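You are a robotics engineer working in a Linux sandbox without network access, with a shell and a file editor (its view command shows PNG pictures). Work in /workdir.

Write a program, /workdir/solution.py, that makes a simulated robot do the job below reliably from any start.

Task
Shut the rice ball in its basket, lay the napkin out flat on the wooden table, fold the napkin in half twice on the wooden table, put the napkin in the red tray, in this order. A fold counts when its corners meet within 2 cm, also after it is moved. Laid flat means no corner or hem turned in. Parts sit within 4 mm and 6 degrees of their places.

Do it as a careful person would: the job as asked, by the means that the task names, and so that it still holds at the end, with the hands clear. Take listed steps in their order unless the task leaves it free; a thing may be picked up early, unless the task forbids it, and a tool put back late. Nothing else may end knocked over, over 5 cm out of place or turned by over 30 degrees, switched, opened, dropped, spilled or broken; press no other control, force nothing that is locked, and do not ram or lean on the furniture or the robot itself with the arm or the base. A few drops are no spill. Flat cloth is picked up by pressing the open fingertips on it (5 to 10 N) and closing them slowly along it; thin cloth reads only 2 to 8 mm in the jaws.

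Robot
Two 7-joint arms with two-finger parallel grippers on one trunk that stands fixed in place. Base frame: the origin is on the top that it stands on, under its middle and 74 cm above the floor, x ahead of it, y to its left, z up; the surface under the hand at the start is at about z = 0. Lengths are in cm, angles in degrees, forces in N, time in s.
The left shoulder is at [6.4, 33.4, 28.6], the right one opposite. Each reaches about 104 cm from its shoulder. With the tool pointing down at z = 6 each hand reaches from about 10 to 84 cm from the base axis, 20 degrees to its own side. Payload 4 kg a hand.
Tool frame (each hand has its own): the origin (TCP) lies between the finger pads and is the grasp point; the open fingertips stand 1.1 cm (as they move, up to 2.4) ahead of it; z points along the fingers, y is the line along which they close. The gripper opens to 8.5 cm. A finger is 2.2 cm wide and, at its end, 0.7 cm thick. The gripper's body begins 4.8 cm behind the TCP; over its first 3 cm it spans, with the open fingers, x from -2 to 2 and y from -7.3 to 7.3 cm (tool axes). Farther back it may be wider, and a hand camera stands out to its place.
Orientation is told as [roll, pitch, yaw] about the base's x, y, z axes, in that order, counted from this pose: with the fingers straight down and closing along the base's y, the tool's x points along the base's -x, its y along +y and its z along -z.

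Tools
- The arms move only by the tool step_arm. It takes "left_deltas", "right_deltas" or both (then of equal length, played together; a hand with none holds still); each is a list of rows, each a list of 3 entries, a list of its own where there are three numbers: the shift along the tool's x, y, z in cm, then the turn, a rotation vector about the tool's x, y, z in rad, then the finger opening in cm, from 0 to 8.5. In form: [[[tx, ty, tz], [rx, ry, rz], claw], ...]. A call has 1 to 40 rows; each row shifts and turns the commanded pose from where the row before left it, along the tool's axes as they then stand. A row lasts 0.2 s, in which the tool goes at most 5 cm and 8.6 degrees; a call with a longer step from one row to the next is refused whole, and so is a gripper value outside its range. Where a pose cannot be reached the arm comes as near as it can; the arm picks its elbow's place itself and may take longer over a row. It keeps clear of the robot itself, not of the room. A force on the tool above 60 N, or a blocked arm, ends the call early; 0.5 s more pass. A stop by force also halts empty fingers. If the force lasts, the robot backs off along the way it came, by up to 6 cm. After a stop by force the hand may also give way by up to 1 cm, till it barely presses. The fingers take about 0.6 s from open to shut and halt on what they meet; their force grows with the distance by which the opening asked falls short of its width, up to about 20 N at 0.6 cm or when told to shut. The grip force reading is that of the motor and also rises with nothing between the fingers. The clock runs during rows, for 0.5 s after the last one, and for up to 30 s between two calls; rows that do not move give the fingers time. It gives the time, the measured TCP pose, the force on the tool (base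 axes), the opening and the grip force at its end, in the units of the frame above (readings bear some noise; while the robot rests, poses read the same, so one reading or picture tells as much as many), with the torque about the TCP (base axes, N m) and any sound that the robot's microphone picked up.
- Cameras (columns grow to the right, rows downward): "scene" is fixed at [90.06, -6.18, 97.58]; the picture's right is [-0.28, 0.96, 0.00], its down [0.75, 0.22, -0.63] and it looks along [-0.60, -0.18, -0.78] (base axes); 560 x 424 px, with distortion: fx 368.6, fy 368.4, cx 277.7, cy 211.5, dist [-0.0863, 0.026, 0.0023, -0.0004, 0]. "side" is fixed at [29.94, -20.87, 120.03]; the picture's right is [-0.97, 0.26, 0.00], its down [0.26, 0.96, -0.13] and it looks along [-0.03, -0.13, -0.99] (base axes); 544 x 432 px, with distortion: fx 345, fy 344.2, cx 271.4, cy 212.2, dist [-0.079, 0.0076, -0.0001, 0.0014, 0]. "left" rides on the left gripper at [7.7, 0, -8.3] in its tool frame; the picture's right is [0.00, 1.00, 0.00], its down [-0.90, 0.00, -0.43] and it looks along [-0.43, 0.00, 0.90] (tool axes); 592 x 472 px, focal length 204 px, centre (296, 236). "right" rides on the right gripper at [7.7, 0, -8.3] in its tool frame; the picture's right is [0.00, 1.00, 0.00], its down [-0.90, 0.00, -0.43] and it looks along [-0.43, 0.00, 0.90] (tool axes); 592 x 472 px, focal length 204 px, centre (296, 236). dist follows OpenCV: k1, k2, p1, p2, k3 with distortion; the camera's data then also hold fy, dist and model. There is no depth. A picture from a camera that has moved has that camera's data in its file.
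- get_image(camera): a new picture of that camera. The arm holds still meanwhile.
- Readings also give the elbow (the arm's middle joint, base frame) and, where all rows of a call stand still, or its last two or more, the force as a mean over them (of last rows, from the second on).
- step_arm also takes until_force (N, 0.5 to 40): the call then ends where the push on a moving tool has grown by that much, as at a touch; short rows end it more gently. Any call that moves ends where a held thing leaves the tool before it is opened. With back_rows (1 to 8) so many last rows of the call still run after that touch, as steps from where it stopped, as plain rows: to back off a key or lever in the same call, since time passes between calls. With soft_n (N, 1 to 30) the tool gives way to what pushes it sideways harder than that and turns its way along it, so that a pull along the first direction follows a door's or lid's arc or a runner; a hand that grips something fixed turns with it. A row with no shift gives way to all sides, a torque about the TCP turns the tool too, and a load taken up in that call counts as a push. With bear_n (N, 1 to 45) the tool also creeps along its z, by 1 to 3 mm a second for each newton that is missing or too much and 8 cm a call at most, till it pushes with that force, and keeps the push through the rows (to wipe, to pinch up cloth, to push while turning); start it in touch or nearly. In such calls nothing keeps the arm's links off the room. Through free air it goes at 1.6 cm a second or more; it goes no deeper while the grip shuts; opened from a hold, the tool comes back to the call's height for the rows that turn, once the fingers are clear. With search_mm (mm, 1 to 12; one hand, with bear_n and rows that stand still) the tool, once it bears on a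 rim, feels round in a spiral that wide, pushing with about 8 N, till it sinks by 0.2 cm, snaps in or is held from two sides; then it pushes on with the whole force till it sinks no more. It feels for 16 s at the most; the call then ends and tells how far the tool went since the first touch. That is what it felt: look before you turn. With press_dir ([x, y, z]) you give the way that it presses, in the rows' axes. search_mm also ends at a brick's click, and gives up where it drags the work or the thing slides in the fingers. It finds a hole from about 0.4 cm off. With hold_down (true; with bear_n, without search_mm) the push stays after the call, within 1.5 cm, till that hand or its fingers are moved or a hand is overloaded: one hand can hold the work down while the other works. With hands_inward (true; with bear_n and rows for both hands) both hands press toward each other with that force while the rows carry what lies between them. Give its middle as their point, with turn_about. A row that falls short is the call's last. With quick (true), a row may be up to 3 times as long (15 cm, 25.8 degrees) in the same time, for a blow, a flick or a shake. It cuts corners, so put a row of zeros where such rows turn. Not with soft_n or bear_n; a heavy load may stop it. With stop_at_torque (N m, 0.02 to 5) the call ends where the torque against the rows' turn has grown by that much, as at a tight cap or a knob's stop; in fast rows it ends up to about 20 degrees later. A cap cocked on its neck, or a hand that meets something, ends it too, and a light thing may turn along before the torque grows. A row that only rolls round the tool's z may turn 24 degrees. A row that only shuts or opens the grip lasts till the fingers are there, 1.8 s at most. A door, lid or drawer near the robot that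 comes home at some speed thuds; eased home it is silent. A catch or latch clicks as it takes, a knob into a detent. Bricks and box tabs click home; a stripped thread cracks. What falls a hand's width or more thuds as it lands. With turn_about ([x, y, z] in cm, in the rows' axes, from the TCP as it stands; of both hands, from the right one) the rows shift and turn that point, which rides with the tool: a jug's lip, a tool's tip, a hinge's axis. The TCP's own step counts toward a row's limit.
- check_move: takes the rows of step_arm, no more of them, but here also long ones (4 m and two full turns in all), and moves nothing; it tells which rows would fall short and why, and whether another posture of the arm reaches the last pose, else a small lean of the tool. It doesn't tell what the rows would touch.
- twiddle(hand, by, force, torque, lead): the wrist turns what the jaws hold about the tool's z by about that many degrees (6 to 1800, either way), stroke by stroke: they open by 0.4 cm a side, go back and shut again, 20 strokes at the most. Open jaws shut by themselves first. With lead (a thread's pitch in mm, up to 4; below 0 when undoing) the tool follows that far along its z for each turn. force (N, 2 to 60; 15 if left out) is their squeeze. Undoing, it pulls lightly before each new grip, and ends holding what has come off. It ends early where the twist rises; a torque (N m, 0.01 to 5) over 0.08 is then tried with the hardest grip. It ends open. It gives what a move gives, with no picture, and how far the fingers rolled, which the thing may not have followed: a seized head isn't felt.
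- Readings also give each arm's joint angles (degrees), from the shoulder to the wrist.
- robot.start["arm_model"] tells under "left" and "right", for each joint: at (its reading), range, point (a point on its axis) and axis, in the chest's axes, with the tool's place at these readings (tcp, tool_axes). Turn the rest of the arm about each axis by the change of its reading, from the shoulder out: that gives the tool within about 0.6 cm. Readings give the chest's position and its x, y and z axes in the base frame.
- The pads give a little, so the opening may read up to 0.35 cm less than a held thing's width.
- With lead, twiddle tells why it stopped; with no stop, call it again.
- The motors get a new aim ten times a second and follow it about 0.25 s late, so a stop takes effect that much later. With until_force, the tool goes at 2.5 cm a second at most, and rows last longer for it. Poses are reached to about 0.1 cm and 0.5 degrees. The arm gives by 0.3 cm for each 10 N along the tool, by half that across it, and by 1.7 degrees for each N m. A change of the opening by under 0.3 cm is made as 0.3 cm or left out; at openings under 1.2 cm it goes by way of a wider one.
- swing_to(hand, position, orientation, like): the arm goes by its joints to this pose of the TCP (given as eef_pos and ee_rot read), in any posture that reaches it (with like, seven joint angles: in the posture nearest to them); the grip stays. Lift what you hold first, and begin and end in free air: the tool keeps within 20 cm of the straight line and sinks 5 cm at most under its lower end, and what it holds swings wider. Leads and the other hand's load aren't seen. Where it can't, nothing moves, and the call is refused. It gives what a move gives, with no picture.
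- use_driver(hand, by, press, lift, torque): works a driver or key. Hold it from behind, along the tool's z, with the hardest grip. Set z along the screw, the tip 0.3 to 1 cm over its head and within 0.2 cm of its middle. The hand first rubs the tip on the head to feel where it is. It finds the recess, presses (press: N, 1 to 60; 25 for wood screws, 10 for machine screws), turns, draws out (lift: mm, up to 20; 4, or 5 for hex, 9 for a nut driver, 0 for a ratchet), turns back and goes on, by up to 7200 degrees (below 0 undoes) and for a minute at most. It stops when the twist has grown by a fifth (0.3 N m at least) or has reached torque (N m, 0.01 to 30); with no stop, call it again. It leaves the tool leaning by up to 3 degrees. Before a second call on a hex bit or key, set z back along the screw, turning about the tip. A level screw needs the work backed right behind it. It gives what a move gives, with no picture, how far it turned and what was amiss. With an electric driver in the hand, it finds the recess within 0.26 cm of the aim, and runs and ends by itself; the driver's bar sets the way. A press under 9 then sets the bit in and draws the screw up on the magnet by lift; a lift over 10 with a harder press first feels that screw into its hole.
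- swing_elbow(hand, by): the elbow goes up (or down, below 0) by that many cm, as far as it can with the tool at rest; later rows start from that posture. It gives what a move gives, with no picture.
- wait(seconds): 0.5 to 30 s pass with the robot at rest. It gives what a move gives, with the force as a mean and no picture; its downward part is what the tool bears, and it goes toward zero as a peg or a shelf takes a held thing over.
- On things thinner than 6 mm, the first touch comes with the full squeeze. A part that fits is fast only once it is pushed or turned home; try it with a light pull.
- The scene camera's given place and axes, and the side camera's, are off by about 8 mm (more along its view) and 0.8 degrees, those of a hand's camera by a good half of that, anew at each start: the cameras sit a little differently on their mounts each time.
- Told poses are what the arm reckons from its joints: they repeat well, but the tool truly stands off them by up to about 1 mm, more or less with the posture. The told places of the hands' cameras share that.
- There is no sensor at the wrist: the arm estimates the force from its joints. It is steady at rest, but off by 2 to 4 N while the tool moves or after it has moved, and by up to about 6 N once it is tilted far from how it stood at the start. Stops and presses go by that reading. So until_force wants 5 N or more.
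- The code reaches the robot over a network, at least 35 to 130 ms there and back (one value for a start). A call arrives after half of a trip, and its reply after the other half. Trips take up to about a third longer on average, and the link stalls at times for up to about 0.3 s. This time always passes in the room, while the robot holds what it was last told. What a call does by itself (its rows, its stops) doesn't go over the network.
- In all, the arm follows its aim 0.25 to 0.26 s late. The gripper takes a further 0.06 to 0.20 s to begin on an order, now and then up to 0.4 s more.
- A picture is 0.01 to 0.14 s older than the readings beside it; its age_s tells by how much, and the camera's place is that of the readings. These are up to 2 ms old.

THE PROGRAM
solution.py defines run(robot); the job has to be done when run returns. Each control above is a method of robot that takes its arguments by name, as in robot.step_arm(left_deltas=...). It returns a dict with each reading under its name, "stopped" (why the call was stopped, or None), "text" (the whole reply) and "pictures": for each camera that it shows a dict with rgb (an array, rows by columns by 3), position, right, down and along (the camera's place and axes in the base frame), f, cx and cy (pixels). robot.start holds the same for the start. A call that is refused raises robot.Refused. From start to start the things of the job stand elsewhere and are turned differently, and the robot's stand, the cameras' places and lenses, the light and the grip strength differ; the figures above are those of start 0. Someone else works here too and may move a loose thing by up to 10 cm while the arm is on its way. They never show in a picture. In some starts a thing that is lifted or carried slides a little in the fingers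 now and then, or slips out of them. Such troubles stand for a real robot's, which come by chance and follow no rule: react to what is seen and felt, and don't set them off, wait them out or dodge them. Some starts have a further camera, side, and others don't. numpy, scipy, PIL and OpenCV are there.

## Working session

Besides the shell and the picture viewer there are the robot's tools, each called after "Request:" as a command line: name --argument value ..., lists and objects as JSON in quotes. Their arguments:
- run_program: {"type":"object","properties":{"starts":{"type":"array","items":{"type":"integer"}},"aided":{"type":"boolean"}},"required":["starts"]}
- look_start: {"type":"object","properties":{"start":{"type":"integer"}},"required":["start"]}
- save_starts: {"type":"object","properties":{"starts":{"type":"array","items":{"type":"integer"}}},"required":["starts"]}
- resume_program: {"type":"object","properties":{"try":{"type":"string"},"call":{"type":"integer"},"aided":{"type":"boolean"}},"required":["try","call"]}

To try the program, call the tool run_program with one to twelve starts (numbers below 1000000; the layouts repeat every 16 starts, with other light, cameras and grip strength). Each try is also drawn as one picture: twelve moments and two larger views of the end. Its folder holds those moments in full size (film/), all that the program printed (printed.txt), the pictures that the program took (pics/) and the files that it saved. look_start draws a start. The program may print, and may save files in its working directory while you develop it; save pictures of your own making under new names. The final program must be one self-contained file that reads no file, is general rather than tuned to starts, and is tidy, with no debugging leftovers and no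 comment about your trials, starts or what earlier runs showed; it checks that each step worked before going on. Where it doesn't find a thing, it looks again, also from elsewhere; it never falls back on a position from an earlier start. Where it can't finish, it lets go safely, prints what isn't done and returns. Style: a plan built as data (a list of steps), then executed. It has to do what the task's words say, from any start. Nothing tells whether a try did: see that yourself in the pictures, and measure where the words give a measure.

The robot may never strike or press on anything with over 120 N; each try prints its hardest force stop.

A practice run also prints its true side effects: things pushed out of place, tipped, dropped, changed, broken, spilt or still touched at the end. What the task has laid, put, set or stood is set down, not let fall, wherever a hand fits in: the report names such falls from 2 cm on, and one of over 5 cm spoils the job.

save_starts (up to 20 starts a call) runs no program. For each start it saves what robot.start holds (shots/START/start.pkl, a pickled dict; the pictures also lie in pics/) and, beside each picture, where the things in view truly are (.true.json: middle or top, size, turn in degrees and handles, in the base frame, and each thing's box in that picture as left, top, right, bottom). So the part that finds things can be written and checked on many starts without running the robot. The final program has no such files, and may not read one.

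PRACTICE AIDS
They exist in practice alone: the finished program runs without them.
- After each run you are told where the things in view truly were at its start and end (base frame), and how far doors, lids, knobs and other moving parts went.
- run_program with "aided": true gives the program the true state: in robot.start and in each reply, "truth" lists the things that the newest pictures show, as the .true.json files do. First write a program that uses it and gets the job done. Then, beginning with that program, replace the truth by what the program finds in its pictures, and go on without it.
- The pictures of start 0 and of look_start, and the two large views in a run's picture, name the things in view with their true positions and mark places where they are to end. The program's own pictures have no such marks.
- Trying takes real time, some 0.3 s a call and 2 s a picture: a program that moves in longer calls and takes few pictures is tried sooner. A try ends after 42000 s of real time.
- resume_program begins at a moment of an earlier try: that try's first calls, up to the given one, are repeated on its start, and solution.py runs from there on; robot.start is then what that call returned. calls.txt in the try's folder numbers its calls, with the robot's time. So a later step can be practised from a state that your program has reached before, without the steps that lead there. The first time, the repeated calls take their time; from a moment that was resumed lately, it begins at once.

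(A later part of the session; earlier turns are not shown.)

```bash
cd /workdir; cat src/10_geometry.py src/20_rig.py
```

```text
from collections import namedtuple

import cv2
import numpy as np
from scipy.ndimage import gaussian_filter1d, maximum_filter1d
from scipy.optimize import least_squares
from scipy.spatial.transform import Rotation

# ---------------------------------------------------------------- geometry

HANDS = ("left", "right")
TOOL_DOWN = np.diag([-1.0, 1.0, -1.0])
CAMERA_ON_TOOL = np.array([7.7, 0.0, -8.3])
WRIST_TO_TCP = 31.0
SHUT_TIP = 2.45          # how far the shut fingertips stand ahead of the TCP
FINGER_WIDTH = 2.2
FINGER_THICKNESS = 0.7


class Failed(Exception):
    """A step cannot be finished."""


def unit(v):
    v = np.asarray(v, float)
    return v / (np.linalg.norm(v) + 1e-12)


def dist(a, b):
    return float(np.linalg.norm(np.asarray(a, float) - np.asarray(b, float)))


def heading(v):
    return float(np.degrees(np.arctan2(v[1], v[0])))


def toward(degrees):
    return np.array([np.cos(np.radians(degrees)), np.sin(np.radians(degrees))])


def left_of(v):
    return np.array([-v[1], v[0]])


def cross(a, b):
    return a[..., 0] * b[..., 1] - a[..., 1] * b[..., 0]


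def wrap(angle, period=360.0):
    return (angle + period / 2) % period - period / 2


class Pose(namedtuple("Pose", "p yaw lean")):
    """TCP place, heading, and the fingers' lean as a level vector in degrees."""

    @property
    def axes(self):
        tip = Rotation.from_rotvec([self.lean[1], -self.lean[0], 0.0], degrees=True)
        return (tip * Rotation.from_euler("z", self.yaw, degrees=True)).as_matrix() @ TOOL_DOWN

    @property
    def camera(self):
        return self.p + self.axes @ CAMERA_ON_TOOL

    @property
    def tips(self):
        return self.p + self.axes[:, 2] * SHUT_TIP

    def shifted(self, xy=(0.0, 0.0), z=0.0):
        return self._replace(p=self.p + np.r_[xy, z])

    def at_height(self, z):
        return self._replace(p=np.r_[self.p[:2], z])


def pose(xy, z, yaw, lean=(0.0, 0.0)):
    return Pose(np.r_[np.asarray(xy, float)[:2], z], float(yaw), np.asarray(lean, float))


def tip_pose(xy, height, yaw, lean=(0.0, 0.0)):
    """The pose that has the shut fingertips over xy, that high above the table."""
    at = pose(xy, height, yaw, lean)
    edge = FINGER_WIDTH / 2 * abs(at.axes[2, 0]) + FINGER_THICKNESS * abs(at.axes[2, 1])
    return at._replace(p=at.p - at.axes[:, 2] * SHUT_TIP + [0.0, 0.0, edge])


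# ---------------------------------------------------------------- the arms

class Arm:
    """Kinematics of one arm, from the model that the robot reports."""

    def __init__(self, start, hand):
        model = start["arm_model"][hand]
        origin, frame = np.array(start["chest position"]), np.array(start["chest axes"])
        self.zero = np.array(model["at"], float)
        self.points = origin + np.array(model["point"]) @ frame
        self.axes = np.array([unit(a) for a in np.array(model["axis"]) @ frame])
        self.tcp = origin + np.array(model["tcp"]) @ frame
        self.tool = (np.array(model["tool_axes"]) @ frame).T
        self.base = self.points[0, :2]
        self.shoulder = np.r_[self.base, self.points[1, 2]]

    def forward(self, joints):
        turn, shift = np.eye(3), np.zeros(3)
        steps = Rotation.from_rotvec(self.axes * (joints - self.zero)[:, None], degrees=True)
        for step, point in zip(steps.as_matrix(), self.points):
            shift = shift + turn @ (point - step @ point)
            turn = turn @ step
        return turn @ self.tcp + shift, turn @ self.tool

    def bearing(self, p):
        return heading(np.asarray(p)[:2] - self.base)

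    def unwind(self, at):
        """The same pose, its heading counted within the range of the last joint."""
        bearing = self.bearing(at.p - at.axes[:, 2] * WRIST_TO_TCP)
        return at._replace(yaw=bearing + (at.yaw - bearing) % 360.0)

    def wrist_room(self, at):
        """Degrees left before the last joint's stop; the heading is taken as it is counted."""
        bearing = self.bearing(at.p - at.axes[:, 2] * WRIST_TO_TCP)
        return 175.0 - abs(at.yaw - bearing - 180.0)

    def stretch(self, at):
        return dist(at.p - at.axes[:, 2] * WRIST_TO_TCP, self.shoulder)

    def upright_posture(self, at):
        """Joint angles for a pose with the elbow straight above the line to the hand."""
        at = self.unwind(at)
        sense = self.axes[0, 2]
        bearing = self.bearing(at.p)
        guess = [sense * bearing, 25.0, 95.0, 0.0, 60.0, sense * (at.yaw - bearing - 180.0)]
        goal = at.axes

        def miss(free):
            p, axes = self.forward(np.insert(free, 2, 0.0))
            return np.r_[p - at.p, 20.0 * Rotation.from_matrix(axes @ goal.T).as_rotvec()]

        return np.insert(least_squares(miss, guess, max_nfev=30).x, 2, 0.0)


class Rig:
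    """Moves the hands through poses in the base frame and keeps the last readings."""

    def __init__(self, robot):
        self.robot = robot
        self.state = robot.start
        self.arms = {h: Arm(robot.start, h) for h in HANDS}
        self.asked = {h: min(8.5, self.gap(h)) if self.gap(h) > 1.0 else 0.0 for h in HANDS}

    def gap(self, hand):
        return self.state[hand + "_finger_gap"]

    def force(self, hand):
        return np.array(self.state.get(hand + "_mean force", self.state[hand + "_force"]))

    def pose(self, hand):
        turn = Rotation.from_euler("xyz", self.state[hand + "_ee_rot"], degrees=True)
        down = turn.apply([0.0, 0.0, -1.0])
        lean = unit(down[:2]) * np.degrees(np.arccos(np.clip(-down[2], -1.0, 1.0)))
        level = Rotation.from_rotvec([lean[1], -lean[0], 0.0], degrees=True).inv() * turn
        at = Pose(np.array(self.state[hand + "_eef_pos"], float), heading(level.apply([1, 0, 0])), lean)
        arm = self.arms[hand]
        counted = arm.bearing(at.p) + 180.0 + arm.axes[0, 2] * self.state[hand + "_joint angles"][6]
        return at._replace(yaw=counted + wrap(at.yaw - counted))

    def picture(self, camera):
        return self.robot.get_image(camera=camera)["pictures"][camera]

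    def wait(self, seconds):
        self.state = self.robot.wait(seconds=seconds)

    def play(self, rows, **options):
        """Runs rows for one or both hands; tells whether they ran without a stop."""
        count = len(next(iter(rows.values())))
        for i in range(0, count, 40):
            part = {h + "_deltas": r[i:i + 40] for h, r in rows.items()}
            self.state = self.robot.step_arm(**part, **options)
            if self.state["stopped"]:
                return False
        return True

    def fingers(self, hands, gaps, **options):
        """Steps the fingers through the given openings with the hands at rest."""
        for hand in hands:
            self.asked[hand] = float(gaps[-1])
        rows = [[[0.0] * 3, [0.0] * 3, float(g)] for g in gaps]
        return self.play({h: rows for h in hands}, **options)

    def rows(self, ways, speed):
        """Rows along waypoints, in step for all hands given and eased at both ends."""
        knots = {h: np.array([np.r_[w.p, w.yaw, w.lean] for w in [self.pose(h), *map(self.arms[h].unwind, way)]])
                 for h, way in ways.items()}
        legs = 1e-3
        for k in knots.values():
            d = np.diff(k, axis=0)
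            shift = np.linalg.norm(d[:, :3], axis=1) / speed
            turn = np.linalg.norm(d[:, 3:], axis=1) / 8.0
            legs = np.maximum(legs, np.maximum(shift, turn))
        marks = np.r_[0.0, np.cumsum(legs)]
        count = 1
        while True:
            pace = np.minimum(np.minimum(np.arange(count), np.arange(count)[::-1]) + 1, 3) / 3.0
            if pace.sum() >= marks[-1]:
                break
            count += 1
        along = np.r_[0.0, np.cumsum(pace)] / pace.sum() * marks[-1]
        rows = {}
        for hand, k in knots.items():
            line = np.array([np.interp(along, marks, column) for column in k.T]).T
            poses = [Pose(v[:3], v[3], v[4:]) for v in line]
            rows[hand] = [[(a.axes.T @ (b.p - a.p)).tolist(),
                           Rotation.from_matrix(a.axes.T @ b.axes).as_rotvec().tolist(),
                           self.asked[hand]] for a, b in zip(poses, poses[1:])]
        return rows

    def arrived(self, hand, goal):
        now = self.pose(hand)
        return dist(now.p, goal.p) < 1.0 and np.trace(now.axes.T @ goal.axes) > 2.99

    def sweep(self, ways, speed=4.0, gap=None, **options):
        """Moves through waypoints (speed in cm a row); tells whether the hands arrived."""
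        if gap is not None:
            self.asked.update({h: float(gap) for h in ways})
        self.play(self.rows(ways, speed), **options)
        return all(self.arrived(h, way[-1]) for h, way in ways.items())

    def go(self, hand, *way, **options):
        return self.sweep({hand: way}, **options)

    def elbow_sag(self, hand):
        """How far the elbow stands off the upright plane through shoulder and wrist."""
        arm, now = self.arms[hand], self.pose(hand)
        out = unit((now.p - now.axes[:, 2] * WRIST_TO_TCP)[:2] - arm.base)
        return abs(cross(out, np.array(self.state[hand + "_elbow"][:2]) - arm.base))

    def raise_elbow(self, hand):
        if self.elbow_sag(hand) > 9.0:
            self.state = self.robot.swing_elbow(hand=hand, by=20.0)

    def travel(self, hand, goal, gap=None, over=14.0):
        """Takes an empty hand to a pose through free air, with its elbow upright."""
        arm, now = self.arms[hand], self.pose(hand)
        goal = arm.unwind(goal)
        top = goal.at_height(max(goal.p[2], over))
        way = [now.at_height(over)] if now.p[2] < over - 1.0 else []
        if abs(top.yaw - now.yaw) > 100.0 or self.elbow_sag(hand) > 12.0:
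            if way:
                self.go(hand, *way)
            way = []
            turn = Rotation.from_matrix(top.axes @ TOOL_DOWN).as_euler("xyz", degrees=True)
            try:
                self.state = self.robot.swing_to(hand=hand, position=top.p.tolist(), orientation=turn.tolist(),
                                                 like=arm.upright_posture(top).tolist())
            except self.robot.Refused:
                pass
        return self.go(hand, *way, top, goal, speed=4.8, gap=gap)
```

```bash
cd /workdir; cat src/30_views.py src/32_things_view.py
```

```text
# ---------------------------------------------------------------- pictures

def camera_axes(picture):
    return np.array([picture["right"], picture["down"], picture["along"]], float)


def project(picture, points):
    """Pixels of points in the base frame."""
    q = (np.asarray(points, float) - picture["position"]) @ camera_axes(picture).T
    depth = np.maximum(q[..., 2], 1e-3)
    x, y = q[..., 0] / depth, q[..., 1] / depth
    if "dist" in picture:
        k1, k2, p1, p2, k3 = picture["dist"]
        r2 = np.minimum(x * x + y * y, 2.0)
        k = 1 + r2 * (k1 + r2 * (k2 + r2 * k3))
        x, y = (x * k + 2 * p1 * x * y + p2 * (r2 + 2 * x * x),
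                y * k + p1 * (r2 + 2 * y * y) + 2 * p2 * x * y)
    return np.stack([picture["f"] * x + picture["cx"],
                     picture.get("fy", picture["f"]) * y + picture["cy"]], -1)


def remounted(picture, mount):
    """The picture with its camera shifted (cm) and turned (degrees) in the camera's own axes."""
    axes = camera_axes(picture)
    right, down, along = Rotation.from_rotvec(mount[3:], degrees=True).as_matrix().T @ axes
    return dict(picture, position=picture["position"] + mount[:3] @ axes, right=right, down=down, along=along)


def mount_error(pictures, places, z):
    """How a hand camera must be remounted so that its pictures agree on points at height z."""
    rays = [(np.c_[p, np.full(len(p), z)] - picture["position"]) @ camera_axes(picture).T
            for picture, p in zip(pictures, places)]

    def misses(mount):
        spots = []
        for picture, ray in zip(pictures, rays):
            camera = remounted(picture, mount)
            way = ray @ camera_axes(camera)
            spots.append(camera["position"][:2] + way[:, :2] * (z - camera["position"][2]) / way[:, 2:])
        return np.r_[(spots - np.mean(spots, 0)).ravel() / 0.05, mount / [0.3, 0.3, 0.4, 0.4, 0.4, 0.4]]

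    return least_squares(misses, np.zeros(6), loss="soft_l1", f_scale=2.0).x


def sample(image, pixels):
    pixels = np.asarray(pixels, np.float32)
    flat = pixels.reshape(-1, pixels.shape[-2], 2) if pixels.ndim > 2 else pixels.reshape(1, -1, 2)
    values = cv2.remap(image, flat[..., 0], flat[..., 1], cv2.INTER_LINEAR, borderMode=cv2.BORDER_REPLICATE)
    return values.reshape(pixels.shape[:-1] + image.shape[2:])


class TopView:
    """A picture redrawn as seen from straight above, for what lies at one height."""

    def __init__(self, picture, centre, half, z=0.1, step=0.1):
        self.picture, self.step = picture, step
        self.origin = np.asarray(centre, float)[:2] - half
        rows, columns = np.mgrid[0:int(2 * half / step), 0:int(2 * half / step)]
        self.grid = self.origin + np.stack([rows, columns], -1) * step
        pixels = project(picture, np.dstack([self.grid, np.full(rows.shape, z)])).astype(np.float32)
        height, width = picture["rgb"].shape[:2]
        self.seen = ((pixels > 0) & (pixels < [width - 1, height - 1])).all(-1)
        self.rgb = cv2.remap(picture["rgb"], pixels[..., 0], pixels[..., 1], cv2.INTER_CUBIC,
                             borderMode=cv2.BORDER_REPLICATE)
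        smooth = cv2.GaussianBlur(self.rgb.astype(np.float32), (0, 0), 1.0) + 6.0
        self.light = smooth.mean(-1)
        self.warmth = np.log(smooth[..., 0] / smooth[..., 2])
        self.redness = np.log(smooth[..., 0] / smooth[..., 1])

    def place(self, pixels):
        return self.origin + np.asarray(pixels, float)[..., ::-1] * self.step

    def pixels(self, places):
        return ((np.asarray(places, float)[..., :2] - self.origin) / self.step)[..., ::-1]

    def at(self, image, places):
        return sample(image.astype(np.float32), self.pixels(places))

    def morph(self, mask, operation, radius):
        disc = cv2.getStructuringElement(cv2.MORPH_ELLIPSE, (2 * max(1, round(radius / self.step)) + 1,) * 2)
        return cv2.morphologyEx(mask.astype(np.uint8), operation, disc) > 0

    def distance_from(self, mask):
        return cv2.distanceTransform((~mask).astype(np.uint8), cv2.DIST_L2, 5) * self.step

    def band(self, inner, outer):
        """A kernel that averages over a ring, and the angle of each of its cells."""
        reach = int(outer / self.step) + 1
        x, y = np.mgrid[-reach:reach + 1, -reach:reach + 1] * self.step
        weight = np.clip(np.minimum(np.hypot(x, y) - inner, outer - np.hypot(x, y)) / self.step + 0.5, 0, 1)
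        return weight / weight.sum(), np.arctan2(y, x)

    def mean(self, image, inner, outer):
        return cv2.filter2D(image.astype(np.float32), -1, self.band(inner, outer)[0])

    def roundness(self, inner, outer):
        """From -1 to 1, how well the edges in a ring around each place run along that ring."""
        slopes = np.array([np.gradient(layer, self.step) for layer in (np.log(self.light), self.warmth)])
        xx, yy, xy = ((slopes[:, i] * slopes[:, k]).sum(0) for i, k in ((0, 0), (1, 1), (0, 1)))
        weight, angle = self.band(inner, outer)
        power = (xx + yy + 0.05) / np.maximum(self.seen, 1e-6)
        return (cv2.filter2D((xx - yy) / power, -1, weight * np.cos(2 * angle))
                + cv2.filter2D(2 * xy / power, -1, weight * np.sin(2 * angle)))

    def peak(self, score, least):
        """The middle of the highest hill of the score, if it is that high."""
        if score.max() < least:
            return None
        top = self.grid.reshape(-1, 2)[score.argmax()]
        weight = np.maximum(score - 0.8 * score.max(), 0) * (np.linalg.norm(self.grid - top, axis=-1) < 0.8)
        return (self.grid * weight[..., None]).sum((0, 1)) / weight.sum()

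    def outline(self, mask):
        """The border of the mask's largest part, anticlockwise, a point every millimetre."""
        contours = cv2.findContours(mask.astype(np.uint8), cv2.RETR_EXTERNAL, cv2.CHAIN_APPROX_NONE)[0]
        points = self.place(max(contours, key=cv2.contourArea)[:, 0])
        if cross(points, np.roll(points, -1, 0)).sum() < 0:
            points = points[::-1]
        points = gaussian_filter1d(points, 1.5, axis=0, mode="wrap")
        points = np.vstack([points, points[:1]])
        run = np.r_[0.0, np.cumsum(np.linalg.norm(np.diff(points, axis=0), axis=1))]
        marks = np.arange(0.0, run[-1], 0.1)
        return np.c_[np.interp(marks, run, points[:, 0]), np.interp(marks, run, points[:, 1])]


def filled_part(mask, weights):
    """The connected part of the mask that holds most of the weights, holes filled."""
    count, labels = cv2.connectedComponents(mask.astype(np.uint8))
    part = np.zeros(mask.shape, np.uint8)
    if count > 1:
        best = 1 + np.argmax(np.bincount(labels.ravel(), weights.ravel(), count)[1:])
        contours = cv2.findContours((labels == best).astype(np.uint8), cv2.RETR_EXTERNAL, cv2.CHAIN_APPROX_NONE)[0]
        cv2.drawContours(part, contours, -1, 1, -1)
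    return part > 0


def fit_line(points):
    """A point on the line through the points, and its direction from first to last."""
    middle = points.mean(0)
    way = np.linalg.svd(points - middle, full_matrices=False)[2][0]
    return middle, way if way @ (points[-1] - points[0]) > 0 else -way


# ---------------------------------------------------------------- seeing the table and what stands on it

BALL_RADIUS, BALL_MIDDLE = 2.65, 2.2
BASKET_RIM, BASKET_FLOOR = 8.0, 3.4
LID_RADIUS, LID_TOP, KNOB_RADIUS, KNOB_TOP = 4.7, 3.8, 1.1, 6.0
LID_SEAT = 4.6           # height of the lid's lower edge when it sits on the basket
BOARD = 1.0              # thickness of the board that things may stand on
TRAY, TRAY_RIM, TRAY_FLOOR = 25.0, 2.0, 0.4

Tray = namedtuple("Tray", "middle turn")


class Table(namedtuple("Table", "front left right")):
    """The x of the table's front edge and the y of its two ends."""

    def holds(self, places, margin=0.0):
        x, y = places[..., 0], places[..., 1]
        return (x < self.front + margin) & (y < self.left + margin) & (y > self.right - margin)

    def wood(self, picture):
        """Warmth, redness and light of the bare top in a picture."""
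        view = TopView(picture, picture["position"], 30.0, 0.0, 0.5)
        top = view.seen & self.holds(view.grid) & (view.warmth > 0.2) & (view.redness < 0.5)
        if not top.any():
            raise Failed("the table is not in view")
        return [np.median(layer[top]) for layer in (view.warmth, view.redness, view.light)]


def table_edges(picture, side):
    """The front edge and the left (side 1) or right (side -1) end, seen from above the table."""
    view = TopView(picture, picture["position"], 50.0, 0.0, 0.25)
    ahead, across = np.moveaxis(view.grid - picture["position"][:2], -1, 0)
    under = (abs(ahead + 3.0) < 12.0) & (abs(across) < 30.0) & (view.redness < 0.5)
    warmth, light = np.percentile(view.warmth[under], 60), np.median(view.light[under])
    wood = view.seen & (view.warmth > warmth - 0.2) & ((view.light > 0.55 * light) | (view.warmth > warmth))
    top = filled_part(view.morph(view.morph(wood, cv2.MORPH_OPEN, 0.5), cv2.MORPH_CLOSE, 1.0), under)
    fronts = np.where(top, view.grid[..., 0], -1e3).max(0)[abs(across[0] * side + 14.0) < 18.0]
    ends = np.where(top, view.grid[..., 1] * side, -1e3).max(1)[abs(ahead[:, 0] + 8.0) < 9.0]
    front, end = np.median(fronts), np.median(ends)
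    steady = min(np.mean(abs(fronts - front) < 1.0), np.mean(abs(ends - end) < 1.5)) > 0.4
    within = max(front - picture["position"][0], end - picture["position"][1] * side) < 47.0
    return (float(front), float(end * side)) if steady and within else None


def find_tray(picture, table, centre, half):
    view = TopView(picture, centre, half, TRAY_RIM, 0.15)
    red = view.seen & table.holds(view.grid, 6.0) & (view.redness > table.wood(picture)[1] + 0.4)
    red = filled_part(view.morph(red, cv2.MORPH_CLOSE, 0.6), red)
    if red.sum() < 100:
        return None
    middle, sides, turn = cv2.minAreaRect(view.outline(red).astype(np.float32))
    return Tray(np.array(middle), wrap(turn, 90.0)) if np.abs(np.subtract(sides, TRAY)).max() < 2.0 else None


def find_ball(picture, table, centre, half, foot=BOARD / 2):
    """A round, pale, bright patch with nothing blue in it."""
    view = TopView(picture, centre, half, foot + BALL_MIDDLE + 0.6)
    warmth, _, light = table.wood(picture)
    pale = (abs(view.warmth - warmth + 0.38) < 0.24) & (view.light > 0.6 * light)
    fits = table.holds(view.grid, 2.0) & (view.mean(pale, -1.0, BALL_RADIUS - 0.6) > 0.8)
    return view.peak(view.roundness(BALL_RADIUS - 0.25, BALL_RADIUS + 0.25) * fits, 0.3)


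def knob_contrast(view):
    """How much darker and redder each place is than the ring around it."""
    shade = view.redness - 0.5 * np.log(view.light)
    return view.mean(shade, -1.0, KNOB_RADIUS - 0.2) - view.mean(shade, KNOB_RADIUS + 0.7, KNOB_RADIUS + 1.7)


def find_lid(picture, table, centre, half, foot=BOARD / 2):
    """The place of the knob: a small dark round in the middle of a large one."""
    knobs = TopView(picture, centre, half, foot + KNOB_TOP - 0.3)
    discs = TopView(picture, centre, half, foot + LID_TOP)
    disc = cv2.dilate(discs.roundness(LID_RADIUS - 0.25, LID_RADIUS + 0.25), np.ones((13, 13)))
    warm = knobs.mean(knobs.warmth, -1.0, 3.0) > table.wood(picture)[0] - 0.25
    fits = table.holds(knobs.grid, 1.0) & warm & (disc > 0.25) & (knob_contrast(knobs) > 0.15)
    return knobs.peak(knobs.roundness(KNOB_RADIUS - 0.2, KNOB_RADIUS + 0.2) * fits, 0.4)


def find_basket(picture, table, centre, half):
    """A wicker-coloured ring with no knob in its middle."""
    view = TopView(picture, centre, half, BASKET_RIM)
    knob = cv2.dilate(knob_contrast(TopView(picture, centre, half, KNOB_TOP)) *
                      (view.mean(view.warmth, 2.6, 3.4) < view.mean(view.warmth, -1.0, 2.0) + 0.1), np.ones((15, 15)))
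    warm = view.mean(view.warmth, 3.3, 3.9) > table.wood(picture)[0] - 0.05
    return view.peak(view.roundness(3.5, 4.1) * (table.holds(view.grid, 1.0) & warm & (knob < 0.15)), 0.3)


def board_under(picture, table, place, radius):
    """The share of a circle round a thing that runs over the board, and the heading toward that share."""
    view = TopView(picture, place, radius + 8.0, BOARD)
    warmth, _, light = table.wood(picture)
    board = view.morph((abs(view.warmth - warmth + 0.45) < 0.2) & (view.light > 0.6 * light), cv2.MORPH_OPEN, 0.4)
    ring = np.array([toward(a) for a in range(0, 360, 5)])
    on_board = view.at(board, place + ring * radius) > 0.5
    return float(on_board.mean()), heading(ring[on_board].sum(0))
```

```bash
cd /workdir; cat src/35_cloth_view.py dev/hooks.py dev/draw.py dev/build.sh dev/sum.sh dev/pm.py dev/mock.py
```

```text
# ---------------------------------------------------------------- seeing the napkin

NAPKIN = 35.0            # side of the napkin
CHECK = NAPKIN / 20      # side of one of its checks

# u and v run along the two edges; match tells how well the checks fit a true corner that lies
# flat, and blue which of the two edges has a blue stripe along it.
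Corner = namedtuple("Corner", "tip u v match blue")


class Cloth:
    """The napkin as one top view shows it."""

    def __init__(self, view, mask):
        self.view, self.mask = view, mask
        self.outline = view.outline(mask)
        self.area = mask.sum() * view.step ** 2
        self.middle = view.grid[mask].mean(0)
        self.depth = view.distance_from(~mask)
        self.corners = sorted(self.find_corners(), key=lambda c: -c.match)

    @classmethod
    def find(cls, view, allowed):
        """The blue checks and the pale ones among them, told from the wood by their colour."""
        usable = view.seen & allowed
        lit = usable & (view.light > 45)
        if lit.sum() < 500:
            return None
        wood = np.percentile(view.warmth[lit], 85)
        blue = view.morph(usable & (view.warmth < wood - 0.95) & (view.rgb[..., 2] > 45), cv2.MORPH_OPEN, 0.2)
        if blue.sum() * view.step ** 2 < 12.0:
            return None
        away = view.distance_from(blue)
        core = view.morph(blue, cv2.MORPH_CLOSE, 2.0)
        white = np.percentile(view.warmth[core], 85)
        around = (lit & (away > 3.5) & (away < 8.0) & (abs(view.warmth - wood) < 0.3)).astype(np.float32)
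        window = (int(20 / view.step),) * 2
        local = (cv2.blur(view.warmth * around, window) + 1e-3 * wood) / (cv2.blur(around, window) + 1e-3)
        bright = view.light > 0.3 * np.percentile(view.light[core], 85)
        pale = usable & (view.warmth < (white + local) / 2) & (away < 3.2) & (bright | core)
        mask = filled_part(view.morph(pale, cv2.MORPH_OPEN, 0.2), blue)
        return cls(view, mask) if mask.sum() * view.step ** 2 > 60.0 else None

    def inside(self, places):
        """How far inside the outline the places lie."""
        return self.view.at(self.depth, places)

    def weave(self, tip, u, v, size=5.2):
        """How well the checks fit those of a corner at tip, and which edges are blue."""
        a, b = np.meshgrid(*[np.arange(0.3, size, 0.2)] * 2, indexing="ij")
        seen = -self.view.at(self.view.warmth, tip + a[..., None] * u + b[..., None] * v)
        seen = unit(seen - seen.mean())
        fits = []
        for blue in ((0, 0), (0, 1), (1, 0), (1, 1)):
            p, q = (b // CHECK + blue[0]) % 2, (a // CHECK + blue[1]) % 2
            model = 0.25 * (p + q) + 0.5 * p * q
            fits.append((float((unit(model - model.mean()) * seen).sum()), blue))
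        return max(fits)

    def find_corners(self):
        line, count = self.outline, len(self.outline)
        ahead, behind = np.roll(line, -25, 0) - line, line - np.roll(line, 25, 0)
        turn = np.degrees(np.arctan2(cross(behind, ahead), (behind * ahead).sum(1)))
        for i in np.flatnonzero((turn > 45) & (turn == maximum_filter1d(turn, 31, mode="wrap"))):
            a, u = fit_line(line[(i + np.arange(6, 50)) % count])
            b, v = fit_line(line[(i - np.arange(6, 50)) % count])
            angle = np.degrees(np.arctan2(cross(u, v), u @ v))
            if 25 < angle < 140:
                tip = a + u * cross(b - a, v) / cross(u, v)
                tip = tip if dist(tip, line[i]) < 1.0 else line[i]
                match, blue = self.weave(tip, u, v)
                yield Corner(tip, u, v, match - max(0.0, abs(angle - 90) - 28) / 100, blue)

    def quad(self):
        """The four points of the outline that span the most, anticlockwise."""
        points = self.outline[::2]
        hull = points[np.sort(cv2.convexHull(points.astype(np.float32), returnPoints=False)[:, 0])]
        across = hull[None] - hull[:, None]
        sides = cross(across[:, :, None], across[:, None, :])
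        i, k = np.unravel_index(np.argmax(sides.max(2) - sides.min(2)), sides.shape[:2])
        return hull[[i, sides[i, k].argmin(), k, sides[i, k].argmax()]]

    def corner_at(self, point, within=1.5):
        near = [c for c in self.corners if dist(c.tip, point) < within]
        return near[0] if near else None


# ---- dev overlay
import time as _time, json as _json, builtins as _b
_LOG=open('log.txt','a')
def log(*a):
    _LOG.write(' '.join(str(np.round(x,1).tolist()) if isinstance(x,np.ndarray) else ('%.2f'%x if isinstance(x,float) else str(x)) for x in a).replace(', ',',')+'\n'); _LOG.flush()
TRUTH={}
class Spy:
    def __init__(s,r):
        s.r=r; s.Refused=r.Refused; s.start=r.start; s.n=0; s.t0=_time.time(); s.keep(r.start)
    def keep(s,o):
        for x in o.get('truth') or []: TRUTH[x['name']]=x
    def __getattr__(s,name):
        f=getattr(s.r,name)
        def call(**kw):
            s.n+=1
            try: o=f(**kw)
            except s.Refused as e:
                log('#%d'%s.n,name,'REFUSED',str(e)[:200]); raise
            s.keep(o)
            if name=='get_image':
                p=o['pictures'][kw['camera']]
                cv2.imwrite('p%03d_%s.png'%(s.n,kw['camera']),p['rgb'][...,::-1])
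                _json.dump({'cam':{k:(v.tolist() if isinstance(v,np.ndarray) else v) for k,v in p.items() if k!='rgb'},'truth':TRUTH,'state':{k:v for k,v in getattr(s,'last',s.start).items() if k.startswith(('left_','right_'))}},open('p%03d_%s.json'%(s.n,kw['camera']),'w'))
                log('#%d'%s.n,'pic',kw['camera'])
            elif name!='check_move':
                s.last=o
                hs=[h for h in HANDS if h+'_deltas' in kw or kw.get('hand')==h]
                extra=[l for l in o['text'].split('\n') if not l.startswith(('left_','right_','chest','time_s','left joints','right joints'))]
                log('#%d t=%.1f %s'%(s.n,o['time_s'],name[:5]),*['%s %s %s g%.2f/%.0f F%s el%s j7=%.0f'%(h[0].upper(),np.round(o[h+'_eef_pos'],1).tolist(),np.round(o[h+'_ee_rot']).astype(int).tolist(),o[h+'_finger_gap'],o[h+'_grasp_force'],np.round(o[h+'_force']).astype(int).tolist(),np.round(o[h+'_elbow']).astype(int).tolist(),o[h+'_joint angles'][6]) for h in hs],'!! '+' / '.join(extra)[:260] if extra else '')
            return o
        return call
def nap(tag=''):
    n=TRUTH.get('napkin')
    if n: log('   NAP',tag,n['own_corners'],n['lies_open'],'top',n['top_z'])
def own(): return np.array(TRUTH['napkin']['own_corners'],float)
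LAY=[[42.8, -52.2], [45.5, -45.8], [43.6, -55.7], [45.6, -49.8], [45.1, -48.1], [50.1, -52.0], [46.8, -57.5], [46.9, -50.3], [43.1, -49.0], [47.6, -50.3], [46.6, -53.7], [43.1, -51.7], [50.1, -47.3], [44.1, -49.5], [44.6, -47.0], [50.4, -50.7]]
def layout():
    return int(np.argmin(np.linalg.norm(np.array(LAY)-TRUTH['rice basket']['centre'][:2],axis=1)))
def draw(cl,extra=(),marks=()):
    t=cl.view; im=t.rgb[...,::-1].copy()
    cv2.drawContours(im,cv2.findContours(cl.mask.astype(np.uint8),cv2.RETR_EXTERNAL,cv2.CHAIN_APPROX_NONE)[0],-1,(0,255,0),1)
    I=lambda p:tuple(int(x) for x in t.pixels(p).round())
    for c in cl.corners:
        col=(255,0,255) if c.match>0.7 else (0,200,255)
        for d in (c.u,c.v): cv2.line(im,I(c.tip),I(c.tip+d*5),col,1)
        if c.match>0.45: cv2.putText(im,'%.2f'%c.match,I(c.tip+[-.5,0]),0,.55,(0,0,0),1)
    for i,c in enumerate(extra): cv2.circle(im,I(c),3,(0,0,255),-1); cv2.putText(im,str(i),I(np.array(c[:2])+[1.8,.3]),0,.6,(0,0,255),2)
    for c in marks: cv2.drawMarker(im,I(c),(0,160,0),0,12,2)
    return im
def load(f):
    import json
    d=json.load(open(f[:-4]+'.json')); p=d.get('cam',d); p['rgb']=cv2.imread(f)[...,::-1].copy(); p['position']=np.array(p['position'])
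    return p,d.get('truth'),d.get('state')
#!/bin/bash
cd /workdir; cat src/10* src/20* src/30* src/35* dev/hooks.py dev/draw.py "$@" > solution.py; python3 -m py_compile solution.py && python3 -m pyflakes solution.py 2>/dev/null | head
#!/bin/bash
# sum.sh run pattern
for d in $(ls -d /workdir/runs/$1_start* | sort -V); do echo -n "${d##*start}: "; grep -E "$2" $d/log.txt | sed -E 's/^ +//; s/array//g' | cut -c1-${3:-70} | tr '\n' '|'; echo; done
#!/usr/bin/env python3
"""pm.py out cols width files..."""
import sys,cv2,numpy as np,os
out,cols,w=sys.argv[1],int(sys.argv[2]),int(sys.argv[3])
ims=[]
h=None
for f in sys.argv[4:]:
    im=cv2.imread(f)
    if h is None: h=int(im.shape[0]*w/im.shape[1])
    im=cv2.resize(im,(w,h),interpolation=cv2.INTER_AREA if im.shape[1]>w else cv2.INTER_CUBIC)
    p=f.split('/'); lab=(p[1].split('_start')[-1]+' ' if p[0]=='runs' else '')+os.path.basename(f)[:-4]
    cv2.putText(im,lab,(3,14),0,0.5,(0,0,0),3); cv2.putText(im,lab,(3,14),0,0.5,(0,255,0),1)
    ims.append(im)
while len(ims)%cols: ims.append(np.zeros_like(ims[0]))
cv2.imwrite(out,np.vstack([np.hstack(ims[i:i+cols]) for i in range(0,len(ims),cols)]))
"""Kinematic stand-in that only exercises code paths: mock.py start"""
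import pickle,sys,json,os,copy,numpy as np,cv2
from scipy.spatial.transform import Rotation as R
n=int(sys.argv[1]); src=open('/workdir/solution.py').read()
st=pickle.load(open('/workdir/shots/%d/start.pkl'%n,'rb'))
things={t['name']:t for f in ('scene','left','right') for t in json.load(open('/workdir/shots/%d/pics/000_%s.true.json'%(n,f)))['things']}
os.makedirs('/tmp/mock',exist_ok=True); os.chdir('/tmp/mock'); os.system('rm -f /tmp/mock/*')
G={}; exec(compile(src,'solution.py','exec'),G)
D=np.diag([-1.,1,-1])
class Robot:
    class Refused(Exception): pass
    def __init__(s):
        s.s={k:v for k,v in st.items() if k!='pictures'}; s.start=dict(st,truth=list(things.values())); s.c=np.array(things['napkin']['centre'][:2]); s.a=0.; s.n=0
        s.arms={h:G['Arm'](st,h) for h in ('left','right')}
    def out(s):
        s.s['time_s']+=0.5; nap=things['napkin']; c,si=np.cos(s.a),np.sin(s.a)
        nap['own_corners']=[[*(s.c+17.5*np.array([c*a-si*b,si*a+c*b])).round(1).tolist(),0.1] for a,b in ((1,1),(-1,1),(-1,-1),(1,-1))]; nap['centre']=[*s.c,0]; nap['lies_open']=1.0 if s.s['time_s']>150 else 0.5
        return dict(copy.deepcopy(s.s),stopped=None,text='',truth=list(things.values()),pictures={})
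    def put(s,h,p,M):
        s.s[h+'_eef_pos']=list(map(float,p)); s.s[h+'_ee_rot']=R.from_matrix(M@D).as_euler('xyz',degrees=True).tolist()
        a=s.arms[h]; b=a.bearing(p-M[:,2]*31); yaw=np.degrees(np.arctan2(-M[1,0],-M[0,0])); j=(yaw-b)%360-180
        if abs(j)>172: print('WRIST STOP',h,np.round(p),round(yaw),'call',s.n)
        if np.linalg.norm(p-M[:,2]*31-a.shoulder)<24.5: print('TOO NEAR',h,np.round(p),'call',s.n)
        s.s[h+'_joint angles']=[0]*6+[j*a.axes[0,2]]; s.s[h+'_elbow']=[*(a.base+0.3*((p-M[:,2]*31)[:2]-a.base)),60]
    def get(s,h): return np.array(s.s[h+'_eef_pos']),R.from_euler('xyz',s.s[h+'_ee_rot'],degrees=True).as_matrix()@D
    def step_arm(s,left_deltas=None,right_deltas=None,**o):
        s.n+=1; json.dumps([left_deltas,right_deltas,o])
        if left_deltas and right_deltas: assert len(left_deltas)==len(right_deltas)
        for h,rows in (('left',left_deltas),('right',right_deltas)):
            if not rows: continue
            assert 1<=len(rows)<=40; p,M=s.get(h)
            for t,r,g in rows:
                assert np.linalg.norm(t)<=5 and np.linalg.norm(r)<=np.radians(8.6) and 0<=g<=8.5,(t,r,g)
                p=p+M@t; M=M@R.from_rotvec(r).as_matrix(); s.put(h,p,M)
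                if h=='right' and g==0 and p[2]>40: s.c=np.array([things['wooden table']['top'][0]+19,-4])
            s.s[h+'_finger_gap']=max(g,0.2)
        if 'bear_n' in o: assert 1<=o['bear_n']<=45
        s.s['time_s']+=0.2*len(left_deltas or right_deltas); return s.out()
    def swing_to(s,hand,position,orientation,like=None):
        s.n+=1; print('swing',hand,'call',s.n); s.put(hand,np.array(position),R.from_euler('xyz',orientation,degrees=True).as_matrix()@D); s.s['time_s']+=6; return s.out()
    def swing_elbow(s,hand,by): s.n+=1; return s.out()
    def wait(s,seconds): s.n+=1; assert seconds>=.5; return s.out()
    def get_image(s,camera):
        s.n+=1; pic=dict(st['pictures'][camera])
        if camera in ('left','right'):
            p,M=s.get(camera); A=np.array([[0,1,0],[-.9026,0,-.4305],[-.4305,0,.9026]])@M.T; c=p+M@[7.7,0,-8.3]
            v,u=np.mgrid[0:472,0:592]; d=np.stack([(u-296)/204,(v-236)/204,np.ones(u.shape)],-1)@A; P=c+d*(-c[2]/np.minimum(d[...,2:],-1e-3))
            q=(P[...,:2]-s.c+17.5)/1.75; ins=((q>0)&(q<20)).all(-1); k=(q//1%2).sum(-1).astype(int)
            im=np.where(ins[...,None],np.array([[235,232,225],[185,185,200],[70,95,175]])[k],[215,175,125]).astype(np.uint8)
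            pic.update(rgb=cv2.GaussianBlur(im,(0,0),.7),position=c,right=A[0],down=A[1],along=A[2])
        return dict(s.out(),pictures={camera:pic})
r=Robot(); G['run'](r); print('done',r.s['time_s'],r.n)
```

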